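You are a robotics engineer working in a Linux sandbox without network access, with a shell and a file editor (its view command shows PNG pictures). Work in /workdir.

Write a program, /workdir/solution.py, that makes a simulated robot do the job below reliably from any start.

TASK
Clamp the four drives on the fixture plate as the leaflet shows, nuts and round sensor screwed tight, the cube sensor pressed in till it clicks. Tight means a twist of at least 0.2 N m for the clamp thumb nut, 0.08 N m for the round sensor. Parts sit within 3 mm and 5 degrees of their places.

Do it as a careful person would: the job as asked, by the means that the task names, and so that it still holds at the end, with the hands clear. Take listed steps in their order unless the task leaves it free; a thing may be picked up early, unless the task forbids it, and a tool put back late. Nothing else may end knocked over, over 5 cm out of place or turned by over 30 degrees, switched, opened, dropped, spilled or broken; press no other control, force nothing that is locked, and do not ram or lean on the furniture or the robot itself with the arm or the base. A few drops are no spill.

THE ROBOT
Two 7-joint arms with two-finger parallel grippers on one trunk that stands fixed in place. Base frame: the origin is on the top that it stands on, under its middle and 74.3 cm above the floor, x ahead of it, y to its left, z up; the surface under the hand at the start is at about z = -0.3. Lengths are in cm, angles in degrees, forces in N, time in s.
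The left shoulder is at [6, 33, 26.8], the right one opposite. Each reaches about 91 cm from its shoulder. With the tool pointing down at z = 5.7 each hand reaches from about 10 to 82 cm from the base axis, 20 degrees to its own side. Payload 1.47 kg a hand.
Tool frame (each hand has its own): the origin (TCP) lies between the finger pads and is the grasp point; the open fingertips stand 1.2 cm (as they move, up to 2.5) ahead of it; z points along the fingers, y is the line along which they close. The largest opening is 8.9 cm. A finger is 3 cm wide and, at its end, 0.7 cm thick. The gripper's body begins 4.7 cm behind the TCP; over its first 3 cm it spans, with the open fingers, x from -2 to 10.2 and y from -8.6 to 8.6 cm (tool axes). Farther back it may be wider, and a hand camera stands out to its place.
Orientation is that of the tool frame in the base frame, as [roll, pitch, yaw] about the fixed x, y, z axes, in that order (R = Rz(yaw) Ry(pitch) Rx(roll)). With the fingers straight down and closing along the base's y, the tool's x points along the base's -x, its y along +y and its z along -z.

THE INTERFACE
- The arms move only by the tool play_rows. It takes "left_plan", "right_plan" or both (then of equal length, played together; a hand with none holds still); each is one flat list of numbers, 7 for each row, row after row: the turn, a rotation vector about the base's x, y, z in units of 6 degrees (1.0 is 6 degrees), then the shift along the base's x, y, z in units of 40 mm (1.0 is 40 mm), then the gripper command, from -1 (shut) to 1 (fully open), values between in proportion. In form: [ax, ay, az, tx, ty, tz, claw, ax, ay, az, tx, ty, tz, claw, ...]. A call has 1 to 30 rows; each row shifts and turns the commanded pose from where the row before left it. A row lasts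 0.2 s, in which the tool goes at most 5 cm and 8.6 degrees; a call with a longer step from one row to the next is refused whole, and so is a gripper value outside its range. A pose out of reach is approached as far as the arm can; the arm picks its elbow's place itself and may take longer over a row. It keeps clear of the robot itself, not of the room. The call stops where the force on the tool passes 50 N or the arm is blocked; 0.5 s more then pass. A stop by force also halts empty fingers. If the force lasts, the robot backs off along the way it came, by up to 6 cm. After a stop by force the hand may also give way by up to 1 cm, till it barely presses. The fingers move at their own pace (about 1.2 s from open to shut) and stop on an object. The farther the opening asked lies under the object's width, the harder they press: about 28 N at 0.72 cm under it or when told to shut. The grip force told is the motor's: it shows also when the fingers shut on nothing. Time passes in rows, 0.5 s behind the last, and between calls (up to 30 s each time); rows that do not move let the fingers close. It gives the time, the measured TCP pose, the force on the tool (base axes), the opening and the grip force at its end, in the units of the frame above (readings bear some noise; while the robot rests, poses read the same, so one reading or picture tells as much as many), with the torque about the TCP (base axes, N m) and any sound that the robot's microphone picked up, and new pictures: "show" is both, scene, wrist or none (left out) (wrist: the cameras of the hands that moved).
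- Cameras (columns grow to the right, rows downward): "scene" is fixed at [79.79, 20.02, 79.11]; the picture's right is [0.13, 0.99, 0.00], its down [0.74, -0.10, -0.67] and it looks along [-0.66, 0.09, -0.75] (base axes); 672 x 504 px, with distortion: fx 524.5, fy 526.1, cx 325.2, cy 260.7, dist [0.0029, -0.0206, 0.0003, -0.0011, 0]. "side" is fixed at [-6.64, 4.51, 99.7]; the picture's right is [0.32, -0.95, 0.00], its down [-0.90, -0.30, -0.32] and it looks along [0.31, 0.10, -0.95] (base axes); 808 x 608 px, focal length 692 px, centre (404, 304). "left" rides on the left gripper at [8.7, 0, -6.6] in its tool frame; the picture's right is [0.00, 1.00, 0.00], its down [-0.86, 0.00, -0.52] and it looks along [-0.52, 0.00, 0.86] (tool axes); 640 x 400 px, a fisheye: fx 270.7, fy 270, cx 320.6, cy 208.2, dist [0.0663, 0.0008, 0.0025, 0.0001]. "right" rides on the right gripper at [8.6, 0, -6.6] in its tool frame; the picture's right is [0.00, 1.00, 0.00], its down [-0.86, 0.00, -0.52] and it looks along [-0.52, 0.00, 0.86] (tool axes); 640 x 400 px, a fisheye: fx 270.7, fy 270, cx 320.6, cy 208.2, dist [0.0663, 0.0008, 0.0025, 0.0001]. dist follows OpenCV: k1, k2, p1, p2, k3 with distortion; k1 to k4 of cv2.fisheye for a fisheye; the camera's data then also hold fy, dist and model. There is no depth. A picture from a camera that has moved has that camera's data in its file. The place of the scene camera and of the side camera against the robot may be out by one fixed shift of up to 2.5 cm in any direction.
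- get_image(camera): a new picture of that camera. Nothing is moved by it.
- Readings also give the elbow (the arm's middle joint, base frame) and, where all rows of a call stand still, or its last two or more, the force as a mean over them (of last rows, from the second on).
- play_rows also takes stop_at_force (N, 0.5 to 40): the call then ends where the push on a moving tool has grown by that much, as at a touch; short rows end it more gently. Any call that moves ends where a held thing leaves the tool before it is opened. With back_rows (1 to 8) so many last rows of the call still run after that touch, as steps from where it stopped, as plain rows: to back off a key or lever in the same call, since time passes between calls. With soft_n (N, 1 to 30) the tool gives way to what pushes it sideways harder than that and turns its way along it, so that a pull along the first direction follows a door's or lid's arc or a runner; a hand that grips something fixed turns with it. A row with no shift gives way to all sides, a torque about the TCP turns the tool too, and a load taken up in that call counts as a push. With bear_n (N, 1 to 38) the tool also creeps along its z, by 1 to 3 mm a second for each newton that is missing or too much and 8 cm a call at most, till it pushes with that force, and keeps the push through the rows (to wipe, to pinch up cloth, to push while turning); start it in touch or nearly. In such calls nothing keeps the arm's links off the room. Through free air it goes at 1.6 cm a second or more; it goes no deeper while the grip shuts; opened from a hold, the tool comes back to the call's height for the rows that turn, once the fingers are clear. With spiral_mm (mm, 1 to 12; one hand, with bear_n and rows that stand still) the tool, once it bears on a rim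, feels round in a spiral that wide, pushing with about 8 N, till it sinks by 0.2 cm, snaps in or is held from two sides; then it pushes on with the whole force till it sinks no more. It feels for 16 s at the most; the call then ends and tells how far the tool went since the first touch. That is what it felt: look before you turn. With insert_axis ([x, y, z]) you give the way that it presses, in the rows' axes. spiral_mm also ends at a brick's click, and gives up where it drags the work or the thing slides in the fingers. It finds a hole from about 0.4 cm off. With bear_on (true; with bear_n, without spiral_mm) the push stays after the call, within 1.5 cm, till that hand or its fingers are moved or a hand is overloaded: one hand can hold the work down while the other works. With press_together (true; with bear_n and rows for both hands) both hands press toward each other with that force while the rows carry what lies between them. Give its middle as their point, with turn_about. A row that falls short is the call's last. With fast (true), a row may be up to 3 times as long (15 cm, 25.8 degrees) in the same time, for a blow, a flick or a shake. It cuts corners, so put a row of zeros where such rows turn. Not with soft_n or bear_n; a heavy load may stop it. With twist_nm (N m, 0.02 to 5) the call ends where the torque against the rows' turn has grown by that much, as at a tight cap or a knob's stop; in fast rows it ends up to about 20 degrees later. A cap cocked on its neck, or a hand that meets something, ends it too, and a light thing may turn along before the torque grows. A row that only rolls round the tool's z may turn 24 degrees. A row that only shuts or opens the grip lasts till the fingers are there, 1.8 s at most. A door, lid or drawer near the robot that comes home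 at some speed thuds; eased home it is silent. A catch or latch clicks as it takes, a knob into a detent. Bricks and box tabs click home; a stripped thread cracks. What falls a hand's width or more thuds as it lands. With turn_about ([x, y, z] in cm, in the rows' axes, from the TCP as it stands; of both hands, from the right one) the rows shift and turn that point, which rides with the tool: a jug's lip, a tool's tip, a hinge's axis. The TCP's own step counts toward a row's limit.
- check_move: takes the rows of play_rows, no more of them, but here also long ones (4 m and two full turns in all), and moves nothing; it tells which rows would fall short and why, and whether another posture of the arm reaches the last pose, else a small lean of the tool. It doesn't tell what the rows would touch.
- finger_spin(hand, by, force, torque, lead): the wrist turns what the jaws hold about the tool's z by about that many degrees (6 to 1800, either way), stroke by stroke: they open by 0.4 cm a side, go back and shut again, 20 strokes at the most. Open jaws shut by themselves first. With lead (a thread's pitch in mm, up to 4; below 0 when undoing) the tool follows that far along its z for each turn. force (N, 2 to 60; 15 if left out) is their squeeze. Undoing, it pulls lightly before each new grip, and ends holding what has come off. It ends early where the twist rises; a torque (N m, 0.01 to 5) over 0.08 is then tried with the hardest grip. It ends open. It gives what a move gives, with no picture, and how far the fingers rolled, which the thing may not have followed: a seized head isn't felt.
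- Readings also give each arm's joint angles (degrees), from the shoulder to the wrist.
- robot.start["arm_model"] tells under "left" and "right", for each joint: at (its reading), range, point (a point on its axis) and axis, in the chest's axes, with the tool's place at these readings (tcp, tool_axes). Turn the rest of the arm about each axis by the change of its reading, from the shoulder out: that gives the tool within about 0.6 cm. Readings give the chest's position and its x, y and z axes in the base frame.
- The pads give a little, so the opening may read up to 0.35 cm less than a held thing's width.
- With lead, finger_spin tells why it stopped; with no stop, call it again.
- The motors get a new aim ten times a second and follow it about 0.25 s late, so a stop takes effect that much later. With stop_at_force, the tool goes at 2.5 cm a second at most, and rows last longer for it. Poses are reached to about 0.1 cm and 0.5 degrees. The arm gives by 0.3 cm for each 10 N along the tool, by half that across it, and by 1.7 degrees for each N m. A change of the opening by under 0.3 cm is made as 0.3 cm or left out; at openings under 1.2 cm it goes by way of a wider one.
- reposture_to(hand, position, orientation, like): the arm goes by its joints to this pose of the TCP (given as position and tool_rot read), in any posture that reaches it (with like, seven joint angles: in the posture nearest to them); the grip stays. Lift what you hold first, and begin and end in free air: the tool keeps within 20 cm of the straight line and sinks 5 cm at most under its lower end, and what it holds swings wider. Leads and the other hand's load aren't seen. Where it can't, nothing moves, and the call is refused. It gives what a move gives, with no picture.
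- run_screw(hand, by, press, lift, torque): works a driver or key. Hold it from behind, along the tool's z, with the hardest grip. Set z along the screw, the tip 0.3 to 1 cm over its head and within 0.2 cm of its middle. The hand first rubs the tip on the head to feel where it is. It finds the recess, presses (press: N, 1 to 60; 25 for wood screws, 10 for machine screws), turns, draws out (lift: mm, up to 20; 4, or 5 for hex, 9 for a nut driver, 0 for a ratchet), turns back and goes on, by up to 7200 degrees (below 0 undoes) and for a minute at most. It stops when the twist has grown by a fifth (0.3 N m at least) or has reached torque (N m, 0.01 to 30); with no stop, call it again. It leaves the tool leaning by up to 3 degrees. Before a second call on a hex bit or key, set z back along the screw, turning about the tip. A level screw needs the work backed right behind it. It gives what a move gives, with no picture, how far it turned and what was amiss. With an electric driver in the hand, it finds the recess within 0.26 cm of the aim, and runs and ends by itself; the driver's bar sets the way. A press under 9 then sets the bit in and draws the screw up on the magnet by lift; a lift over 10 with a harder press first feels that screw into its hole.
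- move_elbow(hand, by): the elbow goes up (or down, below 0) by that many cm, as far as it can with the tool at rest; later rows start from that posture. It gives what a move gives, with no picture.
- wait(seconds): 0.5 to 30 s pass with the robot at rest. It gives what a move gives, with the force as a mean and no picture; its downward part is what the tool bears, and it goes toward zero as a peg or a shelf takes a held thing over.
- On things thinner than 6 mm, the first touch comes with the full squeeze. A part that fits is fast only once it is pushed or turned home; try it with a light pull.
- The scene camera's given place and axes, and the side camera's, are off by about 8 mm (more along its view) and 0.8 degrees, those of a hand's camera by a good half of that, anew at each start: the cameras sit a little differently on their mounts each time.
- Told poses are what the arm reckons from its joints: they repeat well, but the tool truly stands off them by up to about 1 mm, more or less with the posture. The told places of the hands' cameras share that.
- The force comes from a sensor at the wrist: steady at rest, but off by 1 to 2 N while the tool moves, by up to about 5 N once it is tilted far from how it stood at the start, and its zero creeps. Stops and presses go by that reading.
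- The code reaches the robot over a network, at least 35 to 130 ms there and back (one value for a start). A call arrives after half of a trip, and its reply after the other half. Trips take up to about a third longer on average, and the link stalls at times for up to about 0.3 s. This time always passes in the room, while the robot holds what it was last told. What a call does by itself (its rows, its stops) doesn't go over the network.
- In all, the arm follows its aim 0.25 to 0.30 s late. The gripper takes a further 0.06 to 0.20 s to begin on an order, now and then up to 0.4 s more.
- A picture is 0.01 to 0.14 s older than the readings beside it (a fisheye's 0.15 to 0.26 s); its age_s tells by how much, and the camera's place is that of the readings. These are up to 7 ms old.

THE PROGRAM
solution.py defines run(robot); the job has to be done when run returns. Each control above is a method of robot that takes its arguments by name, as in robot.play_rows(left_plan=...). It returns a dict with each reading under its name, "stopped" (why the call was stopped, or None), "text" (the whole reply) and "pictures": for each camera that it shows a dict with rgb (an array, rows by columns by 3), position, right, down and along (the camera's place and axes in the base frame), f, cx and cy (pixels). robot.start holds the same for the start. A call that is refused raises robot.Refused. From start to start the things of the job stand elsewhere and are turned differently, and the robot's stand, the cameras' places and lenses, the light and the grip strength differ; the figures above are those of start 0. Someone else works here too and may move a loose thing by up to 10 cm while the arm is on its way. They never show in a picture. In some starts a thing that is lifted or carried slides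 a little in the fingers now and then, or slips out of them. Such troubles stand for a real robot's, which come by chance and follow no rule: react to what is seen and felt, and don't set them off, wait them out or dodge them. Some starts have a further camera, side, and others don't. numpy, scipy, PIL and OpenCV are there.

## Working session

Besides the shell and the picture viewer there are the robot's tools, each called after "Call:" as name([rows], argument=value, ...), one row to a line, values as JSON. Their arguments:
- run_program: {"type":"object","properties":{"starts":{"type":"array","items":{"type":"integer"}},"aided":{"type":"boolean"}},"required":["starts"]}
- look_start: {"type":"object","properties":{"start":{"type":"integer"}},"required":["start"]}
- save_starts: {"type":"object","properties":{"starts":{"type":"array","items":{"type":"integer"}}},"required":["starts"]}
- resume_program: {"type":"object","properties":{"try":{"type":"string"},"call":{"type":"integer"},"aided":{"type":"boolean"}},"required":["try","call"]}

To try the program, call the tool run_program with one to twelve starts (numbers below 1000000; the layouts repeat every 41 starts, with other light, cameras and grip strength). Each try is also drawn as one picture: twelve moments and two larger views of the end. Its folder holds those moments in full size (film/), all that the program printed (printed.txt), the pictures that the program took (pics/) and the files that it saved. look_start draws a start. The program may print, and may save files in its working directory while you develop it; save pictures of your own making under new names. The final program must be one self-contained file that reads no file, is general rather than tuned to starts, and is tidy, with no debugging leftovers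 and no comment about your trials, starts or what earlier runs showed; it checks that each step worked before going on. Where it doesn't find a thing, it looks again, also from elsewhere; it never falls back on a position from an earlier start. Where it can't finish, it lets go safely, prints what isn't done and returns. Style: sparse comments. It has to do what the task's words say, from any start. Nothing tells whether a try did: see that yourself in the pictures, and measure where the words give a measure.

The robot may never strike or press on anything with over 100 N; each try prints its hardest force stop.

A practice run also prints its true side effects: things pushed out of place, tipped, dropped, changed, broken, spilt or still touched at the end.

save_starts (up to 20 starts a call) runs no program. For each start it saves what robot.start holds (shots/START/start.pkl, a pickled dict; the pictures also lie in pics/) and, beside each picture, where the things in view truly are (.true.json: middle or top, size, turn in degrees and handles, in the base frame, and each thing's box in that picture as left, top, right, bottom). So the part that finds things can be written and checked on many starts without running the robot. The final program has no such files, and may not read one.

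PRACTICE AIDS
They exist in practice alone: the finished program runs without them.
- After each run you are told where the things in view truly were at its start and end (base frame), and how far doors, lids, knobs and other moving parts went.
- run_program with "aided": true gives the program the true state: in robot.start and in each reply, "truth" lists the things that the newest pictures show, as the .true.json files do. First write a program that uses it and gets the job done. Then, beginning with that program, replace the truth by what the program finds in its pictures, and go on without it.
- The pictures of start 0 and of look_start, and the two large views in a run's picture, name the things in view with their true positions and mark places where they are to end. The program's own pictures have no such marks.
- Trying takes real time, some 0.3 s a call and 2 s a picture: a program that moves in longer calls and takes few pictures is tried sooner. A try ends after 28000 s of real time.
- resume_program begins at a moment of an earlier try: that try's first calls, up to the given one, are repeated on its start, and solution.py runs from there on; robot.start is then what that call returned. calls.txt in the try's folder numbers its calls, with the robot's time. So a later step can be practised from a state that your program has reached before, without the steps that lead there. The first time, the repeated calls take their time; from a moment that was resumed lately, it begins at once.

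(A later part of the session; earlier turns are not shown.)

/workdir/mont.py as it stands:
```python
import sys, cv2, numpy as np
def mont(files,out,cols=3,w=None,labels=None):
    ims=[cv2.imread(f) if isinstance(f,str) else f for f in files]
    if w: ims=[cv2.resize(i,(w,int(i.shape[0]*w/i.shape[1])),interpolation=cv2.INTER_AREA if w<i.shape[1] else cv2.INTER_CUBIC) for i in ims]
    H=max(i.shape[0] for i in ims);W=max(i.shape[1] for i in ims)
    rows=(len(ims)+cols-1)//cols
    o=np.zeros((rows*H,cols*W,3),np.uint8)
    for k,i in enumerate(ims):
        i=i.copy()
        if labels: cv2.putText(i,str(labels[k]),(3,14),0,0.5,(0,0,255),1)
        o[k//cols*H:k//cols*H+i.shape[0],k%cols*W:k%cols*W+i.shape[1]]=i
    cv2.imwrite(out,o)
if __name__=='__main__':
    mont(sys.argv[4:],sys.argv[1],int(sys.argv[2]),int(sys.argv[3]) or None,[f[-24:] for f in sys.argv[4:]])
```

Call:
run_program(starts=[1], aided=true)

```text
start 1: the program ran to its end; ended at 225 s after 219 calls; force stops 0; side effects: none; picture: runs/005_start1/film.png
truly, at the start (base frame, cm): fixture plate middle [22.4, 10.1, 5.2], turned -28.0 degrees; comb block middle [49.6, 24.7, 1.1], turned -80.0 degrees; comb block middle [47.0, -5.6, 1.1], turned 75.0 degrees; red test drive middle [30.0, 25.9, 3.7], turned -99.0 degrees; yellow test drive middle [30.8, 31.0, 3.7], turned -99.0 degrees; blue test drive middle [29.6, 23.3, 3.7], turned -99.0 degrees; green test drive middle [30.4, 28.5, 3.7], turned -99.0 degrees; spacer sleeve middle [37.9, -5.5, 3.9], turned -95.0 degrees; spacer sleeve middle [37.4, -11.1, 3.9], turned -95.0 degrees; clamp bar middle [41.9, 7.8, 0.4], turned -95.0 degrees; clamp thumb nut middle [35.9, -15.9, 0.6], turned -107.0 degrees; clamp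 thumb nut middle [15.5, -16.3, 0.6], turned 89.0 degrees; round sensor middle [36.3, 10.2, 0.4], turned 171.0 degrees; cube sensor middle [42.6, -16.2, 0.4], turned -84.0 degrees; drive fixture leaflet middle [61.5, 0.3, 12.9], turned -95.0 degrees; peg board middle [31.5, -7.7, 0.7], turned -95.0 degrees
truly, at the end (base frame, cm): fixture plate middle [22.4, 10.1, 5.2], turned -28.0 degrees; comb block middle [49.6, 24.7, 1.1], turned -80.0 degrees; comb block middle [47.0, -5.6, 1.1], turned 75.0 degrees; red test drive middle [30.0, 25.9, 3.7], turned -99.0 degrees; yellow test drive middle [30.8, 31.0, 3.7], turned -99.0 degrees; blue test drive middle [29.6, 23.3, 3.7], turned -99.0 degrees; green test drive middle [30.4, 28.5, 3.7], turned -99.0 degrees; spacer sleeve middle [37.9, -5.5, 3.9], turned -95.0 degrees; spacer sleeve middle [37.4, -11.1, 3.9], turned -95.0 degrees; clamp bar middle [41.9, 7.8, 0.4], turned -95.0 degrees; clamp thumb nut middle [35.9, -15.9, 0.6], turned -107.0 degrees; clamp thumb nut middle [15.5, -16.3, 0.6], turned 89.0 degrees; round sensor middle [36.3, 10.2, 0.4], turned 171.0 degrees; cube sensor middle [42.6, -16.2, 0.4], turned -84.0 degrees; drive holder middle [30.2, 27.2, 0.8], turned -99.0 degrees; drive fixture leaflet middle [61.5, 0.3, 12.9], turned -95.0 degrees
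0.2] T [-0.06, -0.02, 0.0] w 8.87 0.0 q [-78.6, -62.8, 112.6, 95.9, 77.9, 63.6, 100.3] None
go left 188.8 [42.56, -17.73, 23.99] [179.6, 14.0, 89.8] F [-0.2, 0.2, -0.2] T [-0.04, -0.04, 0.01] w 8.87 0.2 q [-76.2, -50.3, 98.8, 86.4, 62.7, 80.1, 110.5] None
CHK cube 0 45 12.5 left hand would fall short: row 1, 2 (row 1: joint 7 at its end (1 is at the shoulder); short by 0.5 cm and 21.0 degrees; another posture of the arm reaches the last pose) ['stopped', 'text', 'left hand would fall short', 'truth', 'pictures']
go left 189.7 [42.57, -17.76, 26.0] [179.6, 14.0, 89.8] F [-0.3, 0.2, 0.2] T [-0.02, -0.05, 0.01] w 8.87 0.0 q [-76.9, -49.3, 98.0, 83.9, 61.6, 82.2, 111.6] None
go left 192.7 [35.92, 15.0, 26.03] [-179.8, 0.2, -179.8] F [0.1, 0.2, 0.1] T [-0.02, 0.01, -0.01] w 8.87 0.1 q [-52.7, -63.3, 55.7, 131.1, 48.0, 94.7, 166.2] None
go right 195.7 [37.97, -24.99, 34.97] [-179.8, 0.3, -89.9] F [0.2, -1.0, -0.1] T [0.16, 0.04, -0.03] w 8.87 0.0 q [150.3, -97.8, -24.3, 112.5, -62.1, 152.1, -175.4] None
go right 197.6 [36.02, 1.88, 35.14] [179.5, 50.0, -90.3] F [0.4, -0.8, 0.3] T [0.04, 0.04, 0.03] w 8.87 0.1 q [145.0, -109.3, -48.6, 132.9, -80.2, 83.2, -175.2] None
go left 201.8 [36.1, 17.01, 26.02] [-179.8, -0.1, 89.9] F [0.5, 0.1, 0.2] T [-0.02, 0.06, -0.01] w 8.87 0.1 q [-36.1, -45.0, 49.2, 134.4, 32.7, 80.7, 87.0] None
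grip 8.90 left 202.5 [36.12, 17.01, 26.04] [-179.8, -0.1, 90.0] F [0.0, 0.0, 0.0] T [0.0, 0.0, 0.0] w 8.87 0.0 q [-36.2, -45.0, 49.2, 134.3, 32.7, 80.7, 87.1] None
grip 6.00 left 206.2 [36.12, 17.01, 26.04] [-179.8, -0.1, 90.0] F [0.0, 0.1, 0.0] T [-0.01, 0.0, 0.0] w 6.01 0.1 q [-36.2, -45.0, 49.2, 134.3, 32.7, 80.7, 87.1] None
grip 4.00 left 209.6 [36.12, 17.01, 26.03] [-179.8, -0.1, 90.0] F [0.0, 0.1, 0.0] T [-0.02, 0.0, 0.0] w 4.0 0.1 q [-36.2, -45.0, 49.2, 134.3, 32.7, 80.7, 87.1] None
grip 2.70 left 213.1 [36.12, 17.02, 26.03] [-179.8, -0.1, 90.0] F [0.1, 0.2, 0.0] T [-0.03, 0.0, 0.0] w 2.67 0.1 q [-36.2, -45.0, 49.2, 134.4, 32.7, 80.7, 87.1] None
grip 1.80 left 216.3 [36.12, 17.02, 26.03] [-179.8, -0.1, 90.1] F [0.0, 0.1, 0.0] T [-0.02, 0.0, 0.0] w 1.8 0.0 q [-36.2, -45.0, 49.2, 134.4, 32.7, 80.7, 87.1] None
grip 0.70 left 219.8 [36.12, 17.02, 26.02] [-179.8, -0.1, 90.1] F [0.0, 0.1, 0.0] T [-0.01, -0.01, 0.0] w 0.59 0.1 q [-36.2, -45.0, 49.2, 134.4, 32.7, 80.7, 87.1] None
grip 0.00 left 223.1 [36.12, 17.02, 26.02] [-179.8, -0.1, 90.1] F [0.1, 0.1, 0.1] T [-0.01, 0.0, 0.0] w 0.0 22.7 q [-36.2, -45.0, 49.2, 134.4, 32.7, 80.7, 87.1] None
```

```bash
cd /workdir; grep -a CHK runs/005_start1/printed.txt | sed "s/\['stopped.*//" | cut -c1-230 | awk '!/reach every|all rows/ || NR<3' | head -40; grep -a "go right" runs/005_start1/printed.txt | head -1;  python3 -c "
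import pickle,cv2
from mont import mont
D=pickle.load(open('runs/005_start1/cap.pkl','rb'))
print([(i,d['tag']) for i,d in enumerate(D)])
I=[i for i,d in enumerate(D) if d['tag'] not in ('cal','fing')][:-7]
mont([D[i]['pic']['rgb'][...,::-1] for i in I],'v/a.png',5,400,I)
"
```

```text
CHK plate -28 88 23.5 every row is in reach 
CHK plate 62 88 23.5 left hand would fall short: row 1, 2 (row 1: the arm would meet the robot's body; short by 2.9 cm and 51.0 degrees; another posture of the arm reaches the last pose) 
CHK plate -118 45 24.0 every row is in reach 
CHK plate -28 45 25.0 left hand would fall short: row 1, 2 (row 1: the arm would meet the robot's body; short by 0.8 cm and 7.0 degrees; another posture of the arm reaches the last pose) 
CHK boss 62 80 23.0 left hand would fall short: row 1, 2 (row 1: the arm would meet the robot's body; short by 4.2 cm and 61.0 degrees; another posture of the arm reaches the last pose) 
CHK boss -28 60 23.0 every row is in reach 
CHK boss 110 35 16.0 left hand would fall short: row 1, 2, 3 (row 1: the arm would meet the robot's body; short by 2.0 cm and 55.0 degrees; another posture of the arm reaches the last pose) 
CHK boss 62 30 18.5 left hand would fall short: row 1, 2 (row 1: the arm would meet the robot's body; short by 5.1 cm and 80.0 degrees; another posture of the arm reaches the last pose) 
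CHK pocket 62 88 22.5 left hand would fall short: row 1, 2 (row 1: the arm would meet the robot's body; short by 8.3 cm and 55.0 degrees; another posture of the arm reaches the last pose) 
CHK pocket -118 70 23.0 every row is in reach 
CHK stud 62 20 12.5 left hand would fall short: row 1, 2 (row 1: the arm would meet the robot's body; short by 3.4 cm and 71.0 degrees; another posture of the arm reaches the last pose) 
CHK stud -28 70 12.5 every row is in reach 
CHK comb 10 88 21.5 every row is in reach 
CHK comb 10 45 13.0 every row is in reach 
CHK comb 100 40 20.0 left hand would fall short: row 1, 2 (row 1: joint 2, 7 at its end (1 is at the shoulder); short by 3.7 cm and 65.0 degrees; another posture of the arm reaches the last pose) 
CHK comb -80 60 14.5 every row is in reach 
CHK comb 170 65 13.0 left hand would fall short: row 1, 2, 3 (row 1: joint 7 at its end (1 is at the shoulder); short by 0.8 cm and 64.0 degrees; another posture of the arm reaches the last pose) 
CHK bar -5 88 12.5 every row is in reach 
CHK bar -5 35 28.0 every row is in reach 
CHK bar -95 35 15.5 every row is in reach 
CHK bar 85 50 14.5 left hand would fall short: row 1, 2 (row 1: joint 7 at its end (1 is at the shoulder); short by 0.7 cm and 66.0 degrees; another posture of the arm reaches the last pose) 
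CHK round -10 88 14.5 every row is in reach 
CHK round -10 45 25.5 every row is in reach 
CHK round -100 35 19.5 every row is in reach 
CHK round 80 35 25.5 left hand would fall short: row 1, 2 (row 1: the arm would meet the robot's body; short by 7.0 cm and 82.0 degrees; another posture of the arm reaches the last pose) 
CHK drives -10 88 16.5 every row is in reach 
CHK drives -10 40 15.0 left hand would fall short: row 2 (row 2: the arm would meet the robot's body; short by 5.5 cm and 0.0 degrees; another posture of the arm reaches the last pose) 
CHK drives 80 35 17.5 left hand would fall short: row 2, 3 (row 2: joint 2, 7 at its end (1 is at the shoulder); short by 1.7 cm and 31.0 degrees; another posture of the arm reaches the last pose) 
CHK drives -100 30 16.0 every row is in reach 
CHK drives 170 40 15.0 left hand would fall short: row 1, 2, 3 (row 1: joint 2, 7 at its end (1 is at the shoulder); short by 0.5 cm and 35.0 degrees; another posture of the arm reaches the last pose) 
CHK sleeve -50 88 16.0 every row is in reach 
CHK sleeve -50 35 15.5 every row is in reach 
CHK nut -30 88 14.0 left hand would fall short: row 1, 2 (row 1: joint 7 at its end (1 is at the shoulder); short by 2.7 cm and 11.0 degrees; another posture of the arm reaches the last pose) 
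CHK nut 0 30 16.0 left hand would fall short: row 1, 2 (row 1: the arm would meet the robot's body; short by 6.4 cm and 26.0 degrees; another posture of the arm reaches the last pose) 
CHK cube -60 88 18.0 left hand would fall short: row 1, 2 (row 1: the arm is stretched; short by 4.4 cm and 14.0 degrees; no clear posture reaches the last pose from here; it does with the tool turned by [-9.0, -27.0, -10.0] degre
CHK cube -90 45 12.0 every row is in reach 
CHK cube 0 45 12.5 left hand would fall short: row 1, 2 (row 1: joint 7 at its end (1 is at the shoulder); short by 0.5 cm and 21.0 degrees; another posture of the arm reaches the last pose) 
go right 3.2 [35.0, -44.98, 34.91] [179.7, 0.0, 179.9] F [0.1, -0.2, 0.1] T [0.04, 0.02, -0.01] w 8.87 0.1 q [46.7, -51.3, -41.4, 123.6, -31.1, 98.0, -167.0] None
[(0, 'cal'), (1, 'cal'), (2, 'cal'), (3, 'cal'), (4, 'cal'), (5, 'cal'), (6, 'plate'), (7, 'plate'), (8, 'boss'), (9, 'pocket'), (10, 'stud'), (11, 'comb'), (12, 'comb'), (13, 'comb'), (14, 'bar'), (15, 'bar'), (16, 'bar'), (17, 'round'), (18, 'round'), (19, 'round'), (20, 'drives'), (21, 'drives'), (22, 'sleeve'), (23, 'sleeve'), (24, 'cube'), (25, 'grip'), (26, 'grip'), (27, 'fing'), (28, 'grip'), (29, 'fing'), (30, 'grip'), (31, 'fing'), (32, 'grip'), (33, 'fing'), (34, 'grip'), (35, 'fing'), (36, 'grip'), (37, 'fing'), (38, 'grip'), (39, 'fing')]
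```

View /workdir/v/a.png

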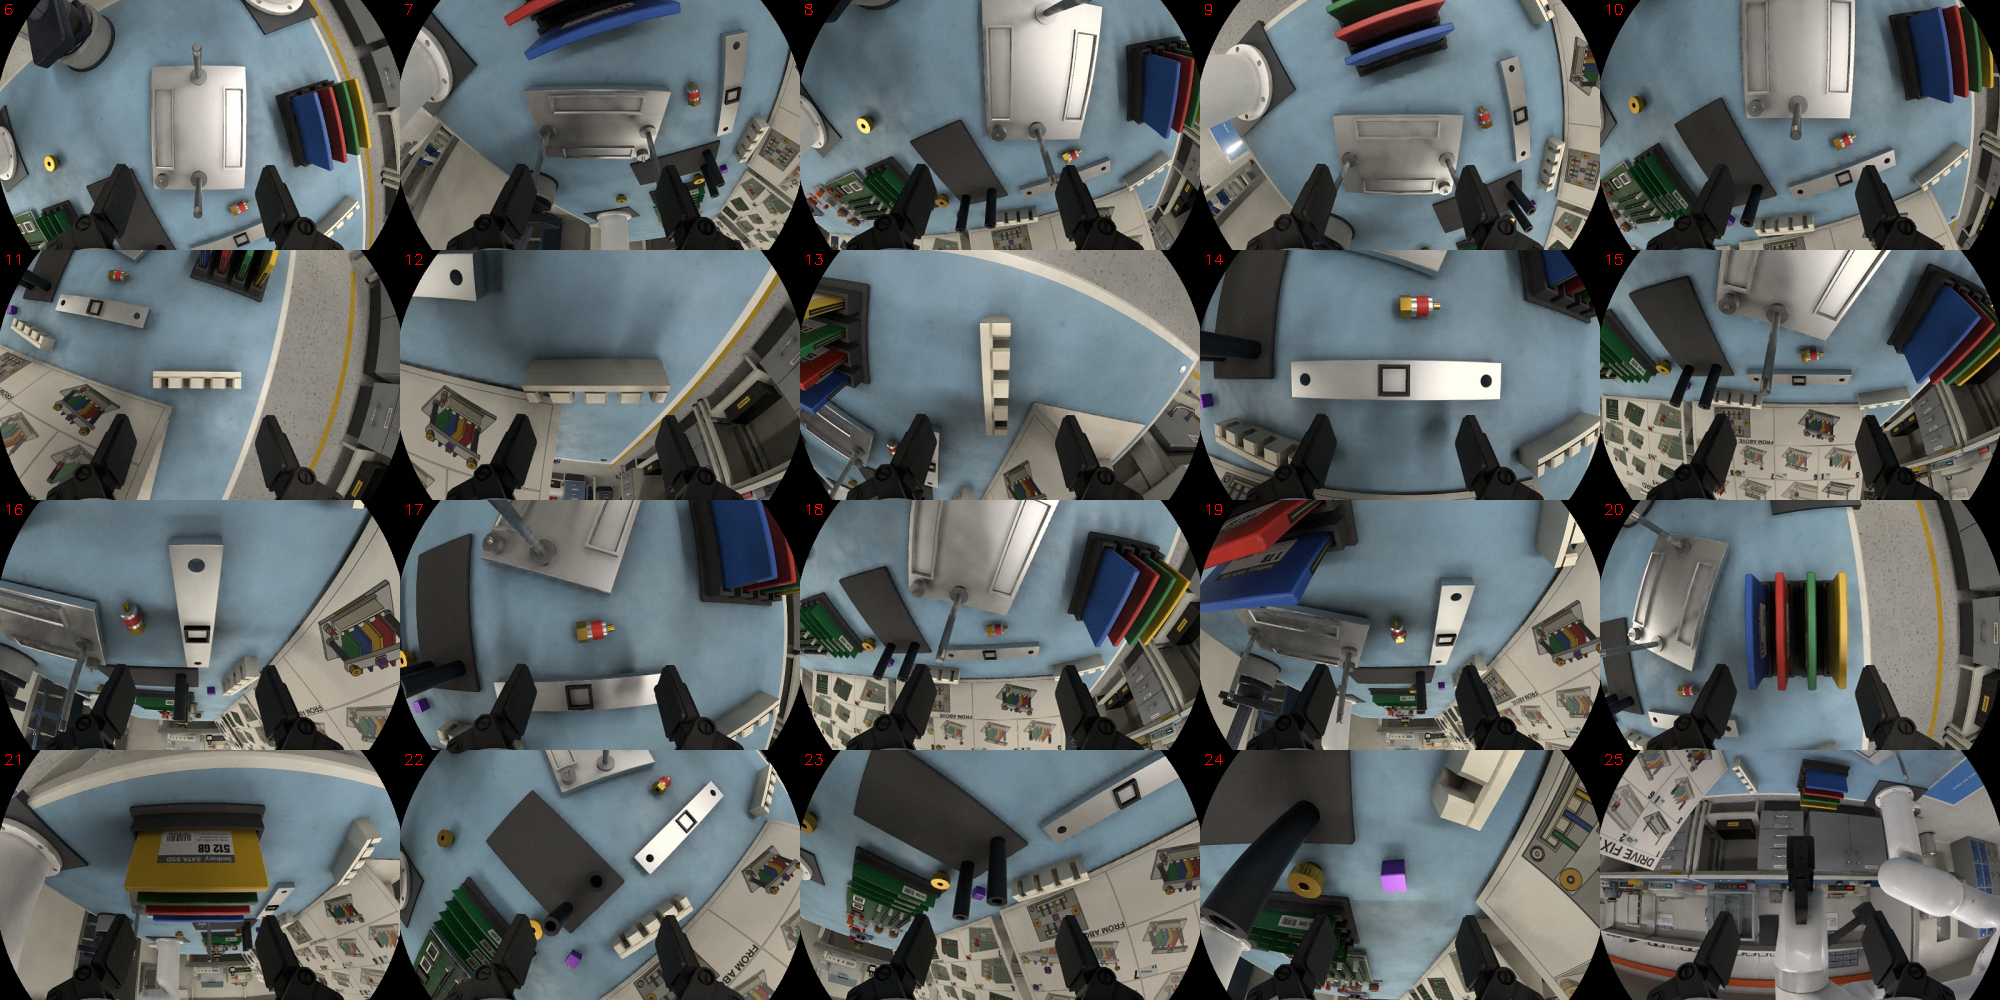

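```bash
cd /workdir && cat > ba0.py <<'E'
import pickle,cv2,numpy as np,sys,time
from scipy.spatial.transform import Rotation as Rot
from scipy.optimize import least_squares
from scipy.sparse import lil_matrix
class Cam:
    def __init__(s,q):
        s.rgb=q['rgb']; s.p=np.array(q['position'],float); s.R=Rot.from_matrix(np.c_[q['right'],q['down'],q['along']]).as_matrix()
        s.f=np.array([q['f'],q['fy']]); s.c=np.array([q['cx'],q['cy']]); s.k=np.array(q['dist'])
    def proj(s,X):
        L=(np.asarray(X,float)-s.p)@s.R; r=np.hypot(L[...,0],L[...,1])+1e-12; t=np.arctan2(r,L[...,2]); t2=t*t; k=s.k
        return L[...,:2]*(t*(1+t2*(k[0]+t2*(k[1]+t2*(k[2]+t2*k[3]))))/r)[...,None]*s.f+s.c
    def lray(s,u):
        v=(np.asarray(u,float)-s.c)/s.f; d=np.linalg.norm(v,axis=-1)+1e-12; t=d.copy(); k=s.k
        for _ in range(15):
            t2=t*t; t=d/(1+t2*(k[0]+t2*(k[1]+t2*(k[2]+t2*k[3]))))
        return np.concatenate([v*(np.sin(t)/d)[...,None],np.cos(t)[...,None]],-1)
    def ray(s,u): return s.lray(u)@s.R.T
def feats(c):
    g=cv2.cvtColor(c.rgb,cv2.COLOR_RGB2GRAY); m=np.zeros_like(g); cv2.circle(m,(320,208),300,255,-1); m[255:,100:250]=0; m[255:,390:560]=0; m[380:]=0
    k,d=cv2.SIFT_create(1500,contrastThreshold=0.012,enable_precise_upscale=True).detectAndCompute(g,m)
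    d=np.sqrt(d/d.sum(1,keepdims=True))
    return np.array([x.pt for x in k]),d,np.array([x.size for x in k])
def calib(C,sp=0.04,sr=0.0006,verbose=True):
    F=[feats(c) for c in C]; L=[c.lray(f[0]) for c,f in zip(C,F)]; M=[]
    for i in range(len(C)):
        for j in range(i):
            a=L[i]@C[i].R.T;b=L[j]@C[j].R.T;t=C[j].p-C[i].p
            n=np.cross(a,t);n/=np.linalg.norm(n,axis=1,keepdims=True)
            S=F[i][1]@F[j][1].T; S[np.abs(n@b.T)>.07]=0
            k=S.argmax(1);r=np.arange(len(k)); s1=S[r,k]; mut=S.argmax(0)[k]==r; S[r,k]=0
            ok=mut&((1-s1)<.5*(1-S.max(1)))&(s1>.9)&(F[i][2]<8)&(F[j][2][k]<8)
            M+=[(i,j,x,k[x]) for x in r[ok]]
    M=np.array(M);I,J=M[:,0],M[:,1]
    UA=np.array([F[i][0][x] for i,j,x,y in M]);UB=np.array([F[j][0][y] for i,j,x,y in M])
    P=np.array([c.p for c in C]);R=np.array([c.R for c in C]);n=len(C)
    def poses(x):
        d=x[9:].reshape(n,6)
        return P+R@x[:3]+d[:,:3],Rot.from_rotvec(d[:,3:]).as_matrix()@R@Rot.from_rotvec(x[3:6]).as_matrix()
    def raw(x):
        p,r=poses(x); A=C[0].lray((UA-C[0].c-x[6:8])/(1+x[8])+C[0].c);B=C[0].lray((UB-C[0].c-x[6:8])/(1+x[8])+C[0].c)
        a=np.einsum('nij,nj->ni',r[I],A);b=np.einsum('nij,nj->ni',r[J],B);t=p[J]-p[I]
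        ta=np.cross(t,a);tb=np.cross(t,b)
        return (ta*b).sum(1)/np.sqrt((ta**2).sum(1)+(tb**2).sum(1))*270
    x=np.zeros(9+6*n); pr=np.r_[[.5]*3,[.01]*3,1,1,.005,([sp]*3+[sr]*3)*n]
    for sc in (6,3,2,1,.6,.4,.3,.3,.3,.3):
        e=raw(x);w=1/(1+(e/sc)**2)**2/sc**2
        Jm=np.array([(raw(x+np.eye(len(x))[k]*1e-6)-e)/1e-6 for k in range(len(x))]).T
        Hh=Jm.T@(Jm*w[:,None])+np.diag(1/pr**2); x-=np.linalg.solve(Hh,Jm.T@(w*e)+x/pr**2)
    e=raw(x)
    if verbose:
        np.set_printoptions(suppress=True,precision=3,linewidth=160)
        print(len(e),np.median(np.abs(e)),x[:3],np.degrees(x[3:6]),x[6:9]*[1,1,100],'sd',np.sqrt(np.diag(np.linalg.inv(Hh)))[:9]*[1,1,1,57,57,57,1,1,100])
        print((x[9:].reshape(n,6)*[1,1,1,57,57,57]).std(0))
    return x,poses(x)
if __name__=='__main__':
    D=pickle.load(open('runs/005_start1/cap.pkl','rb'))
    C=[Cam(d['pic']) for d in D[:25]]
    calib(C[:6]); calib(C[6:15]);calib(C[15:])
    x,(p,r)=calib(C)
    for c,a,b in zip(C,p,r): c.p,c.R=a,b; c.c=c.c+x[6:8]; c.f=c.f*(1+x[8])
    pickle.dump([c.__dict__ for c in C],open('cams1.pkl','wb'))
    o=[]
    for d in D:
        h=d['hand'];R=Rot.from_euler('xyz',d['read'][h+'_tool_rot'],degrees=True).as_matrix();c=Cam(d['pic'])
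        o.append([h=='left',*((c.p-d['read'][h+'_position'])@R),*Rot.from_matrix(R.T@c.R).as_euler('xyz',degrees=True)])
    o=np.array(o);print(o[o[:,0]==1].mean(0),o[o[:,0]==1].std(0),o[o[:,0]==0].mean(0))
E
time python3 ba0.py
```

```text
1432 nan [nan nan nan] [nan nan nan] [nan nan nan] sd [nan nan nan nan nan nan nan nan nan]
[nan nan nan nan nan nan]
341 0.8576035726525478 [ 0.313 -0.158 -0.301] [-0.84  -0.109 -0.199] [-0.346 -0.122  0.052] sd [0.036 0.046 0.077 0.142 0.141 0.061 0.735 0.662 0.161]
[0.007 0.012 0.011 0.004 0.007 0.005]
761 0.2551548376436495 [ 0.307 -0.152 -0.159] [-0.759 -0.153 -0.259] [-0.174 -0.255 -0.144] sd [0.046 0.047 0.063 0.083 0.136 0.054 0.738 0.508 0.136]
[0.009 0.011 0.011 0.005 0.004 0.003]
5609 nan [nan nan nan] [nan nan nan] [nan nan nan] sd [nan nan nan nan nan nan nan nan nan]
[nan nan nan nan nan nan]
[  1.      8.646   0.063  -6.446 -31.093  -0.033  89.959] [0.    0.014 0.019 0.013 0.044 0.043 0.033] [  0.      8.589  -0.022  -6.433 -31.176   0.028  90.048]/workdir/ba0.py:28: RuntimeWarning: invalid value encountered in divide
  n=np.cross(a,t);n/=np.linalg.norm(n,axis=1,keepdims=True)
/workdir/ba0.py:43: RuntimeWarning: invalid value encountered in divide
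  return (ta*b).sum(1)/np.sqrt((ta**2).sum(1)+(tb**2).sum(1))*270

real	0m8.292s
user	0m11.653s
sys	0m0.583s
```

```bash
cd /workdir && head -8 runs/005_start1/printed.txt | cut -c1-220; sed -i 's/            n=np.cross(a,t);n/            if np.linalg.norm(t)<2: continue\n            n=np.cross(a,t);n/' ba0.py; python3 ba0.py; python3 -c "
import pickle,cv2
from mont import mont
D=pickle.load(open('runs/005_start1/cap.pkl','rb'))
I=[26,32,38,27,33,39]
mont([D[i]['pic']['rgb'][...,::-1] for i in I],'v/a.png',3,640,I)
"
```

```text
go right 3.2 [35.0, -44.98, 34.91] [179.7, 0.0, 179.9] F [0.1, -0.2, 0.1] T [0.04, 0.02, -0.01] w 8.87 0.1 q [46.7, -51.3, -41.4, 123.6, -31.1, 98.0, -167.0] None
go left 5.1 [35.01, 20.02, 27.93] [179.9, -0.1, 179.9] F [0.1, 0.1, -0.1] T [-0.03, 0.02, 0.0] w 8.87 0.0 q [-46.1, -55.9, 47.5, 134.2, 37.5, 90.5, 165.7] None
go left 8.4 [34.98, 5.14, 24.06] [-180.0, -19.8, 179.9] F [0.2, 0.2, 0.8] T [-0.03, -0.01, 0.01] w 8.87 0.1 q [-69.9, -61.4, 72.1, 109.0, 55.2, 115.4, 174.2] None
go left 13.1 [33.03, 17.83, 21.96] [179.9, 0.0, 100.0] F [-0.2, 0.2, 0.3] T [-0.02, -0.02, 0.0] w 8.87 0.0 q [-40.2, -59.9, 52.9, 143.5, 43.9, 84.6, 88.3] None
go left 17.4 [33.0, 16.23, 23.21] [179.8, 0.1, -166.9] F [-0.1, 0.3, -0.1] T [-0.04, -0.01, 0.0] w 8.87 0.1 q [-50.4, -72.1, 54.7, 138.9, 51.4, 97.3, 175.4] None
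go left 19.4 [33.0, 16.23, 23.21] [179.8, 0.1, -167.0] F [0.0, 0.2, -0.2] T [-0.03, 0.0, 0.0] w 8.87 0.1 q [-50.4, -72.0, 54.7, 138.9, 51.4, 97.3, 175.3] None
go left 21.7 [38.06, 25.06, 17.96] [-179.6, -15.0, -160.2] F [-0.1, 0.0, 0.2] T [0.01, -0.03, 0.0] w 8.87 0.1 q [-76.6, -54.2, 69.2, 133.3, 47.7, 93.7, 167.4] None
go left 23.8 [37.99, 25.04, 24.02] [-179.6, -14.8, -160.2] F [0.4, -0.1, 0.0] T [0.01, 0.04, -0.01] w 8.87 0.1 q [-78.0, -56.3, 62.1, 126.5, 44.4, 103.6, 166.8] None
1020 0.19701970433214844 [ 0.258  0.101 -0.25 ] [-0.76  -0.207 -0.215] [-1.343  0.823 -0.223] sd [0.042 0.073 0.136 0.105 0.121 0.095 0.636 0.636 0.137]
[0.002 0.018 0.02  0.011 0.017 0.02 ]
341 0.8576035726525478 [ 0.313 -0.158 -0.301] [-0.84  -0.109 -0.199] [-0.346 -0.122  0.052] sd [0.036 0.046 0.077 0.142 0.141 0.061 0.735 0.662 0.161]
[0.007 0.012 0.011 0.004 0.007 0.005]
761 0.2551548376436495 [ 0.307 -0.152 -0.159] [-0.759 -0.153 -0.259] [-0.174 -0.255 -0.144] sd [0.046 0.047 0.063 0.083 0.136 0.054 0.738 0.508 0.136]
[0.009 0.011 0.011 0.005 0.004 0.003]
5197 0.2815374815092959 [ 0.305 -0.136 -0.228] [-0.768 -0.221 -0.253] [-0.88  -0.062 -0.063] sd [0.016 0.02  0.029 0.036 0.047 0.024 0.252 0.205 0.046]
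[0.013 0.017 0.019 0.012 0.011 0.013]
[  1.      8.646   0.063  -6.446 -31.093  -0.033  89.959] [0.    0.014 0.019 0.013 0.044 0.043 0.033] [  0.      8.589  -0.022  -6.433 -31.176   0.028  90.048]
```

View /workdir/v/a.png

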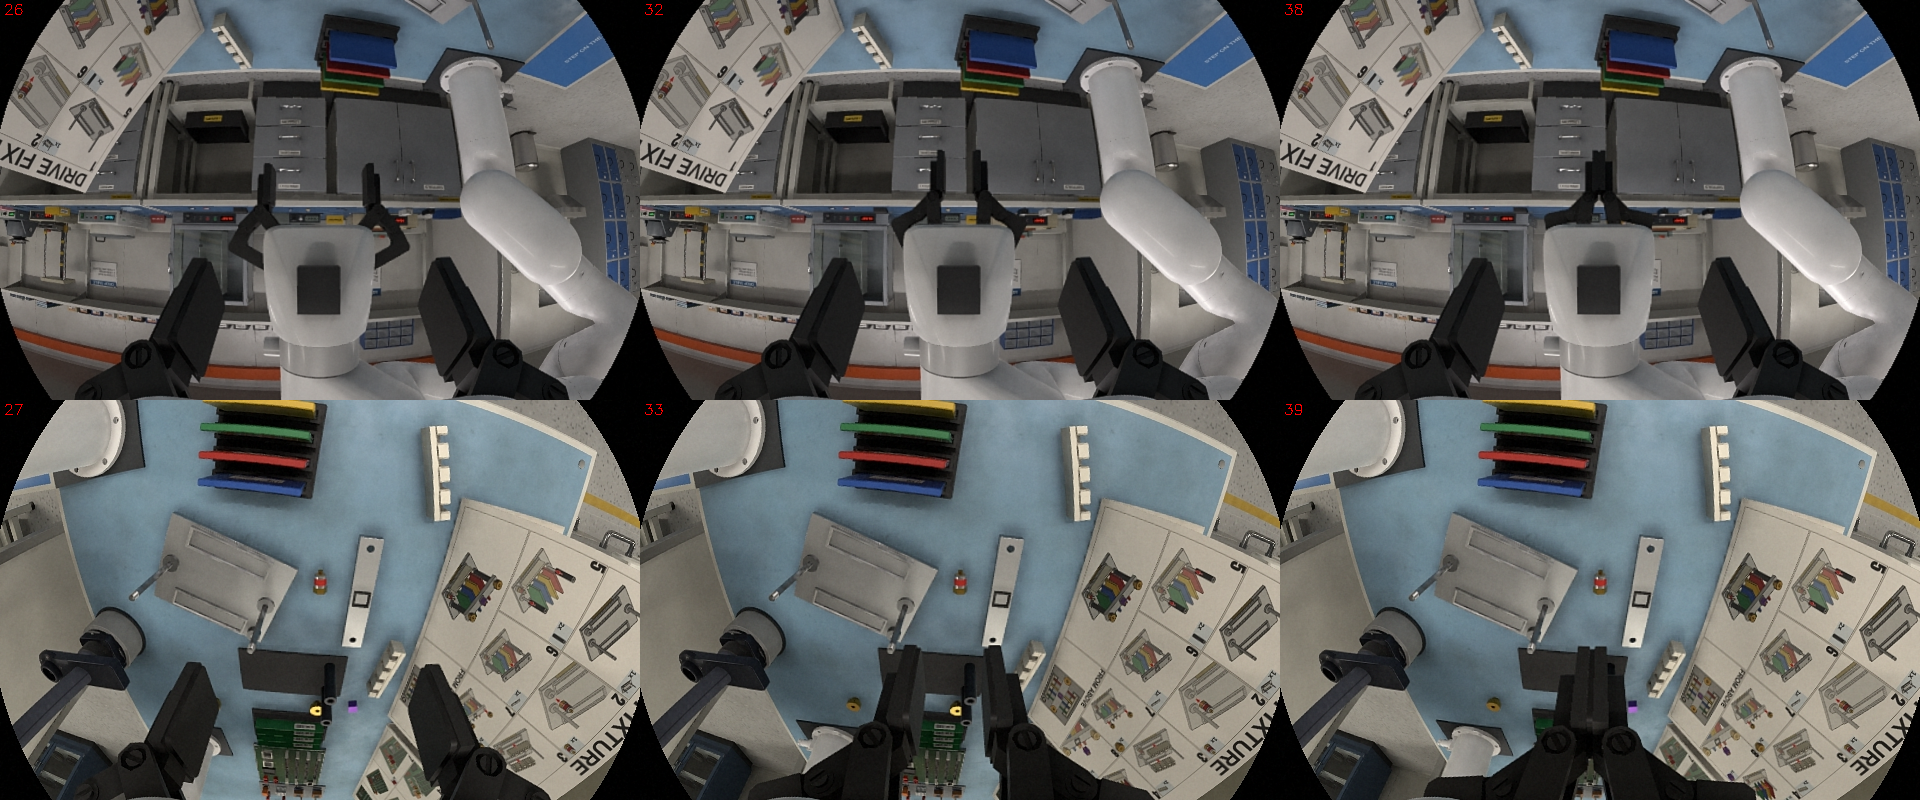

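```bash
cd /workdir && cat > meas.py <<'E'
from ba0 import *
from mont import mont
def Rz(d): return Rot.from_euler('z',d,degrees=True).as_matrix()
def load(f):
    C=[]
    for d in pickle.load(open(f,'rb')):
        c=Cam.__new__(Cam);c.__dict__=d;C.append(c)
    return C
def ortho(c,o,u,v,ur,vr,s=50,grid=1):
    U,V=np.meshgrid(np.arange(ur[0],ur[1],1/s),np.arange(vr[1],vr[0],-1/s))
    X=np.asarray(o)+U[...,None]*u+V[...,None]*v; q=c.proj(X).astype(np.float32)
    im=cv2.remap(c.rgb[...,::-1].copy(),q[...,0],q[...,1],cv2.INTER_CUBIC)
    im=(255*(im/255.)**.75).astype(np.uint8)
    for a in np.arange(np.ceil(ur[0]),ur[1],grid):
        cv2.putText(im,'%g'%a,(int((a-ur[0])*s)-5,im.shape[0]-3),0,.4,(0,0,255))
        for b in np.arange(np.ceil(vr[0]),vr[1],grid):
            cv2.circle(im,(round((a-ur[0])*s),round((vr[1]-b)*s)),1,(0,0,255),-1)
    for b in np.arange(np.ceil(vr[0]),vr[1],grid): cv2.putText(im,'%g'%b,(2,int((vr[1]-b)*s)+4),0,.4,(0,0,255))
    return im
def zoom(c,X,half,n=480):
    d=np.asarray(X)-c.p;d/=np.linalg.norm(d);u=np.cross(d,[0,0,1.]);u/=np.linalg.norm(u);v=np.cross(u,d)
    return ortho(c,X,u,v,(-half,half),(-half,half),n/2/half)
E
python3 -c "
from meas import *
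C=load('cams1.pkl');z=-.42
R=Rz(-28);o=np.array([22.4,10.1,z])
a=[ortho(C[6],o+[0,0,.8],R[:,0],R[:,1],(-10,10),(-7.5,7.5),50),ortho(C[17],o+[0,0,.8],R[:,0],R[:,1],(-10,10),(-7.5,7.5),50),ortho(C[19],o,R[:,0],R[:,2],(-10,10),(-3,12),50),ortho(C[7],o,R[:,0],R[:,2],(-10,10),(-3,12),50)]
mont(a,'v/a.png',2)
b=o+R@[7.3,-5.2,1.5];r=[36.3,10.2,.4]
a=[zoom(C[i],b,2.5) for i in (17,15,19,7)]+[zoom(C[i],r,2.5) for i in (14,16)]+[zoom(C[24],[35.9,-15.9,.6],2.5),zoom(C[22],[42.6,-16.2,.4],2.5),zoom(C[24],[46,-9,1],3),zoom(C[16],[41.9,7.8,1],2.5),zoom(C[23],[37.9,-5.5,7.5],2.5),zoom(C[10],o+R@[7.2,0,11],2.5)]
mont(a,'v/b.png',4)
"
```

```text
(no output)
```

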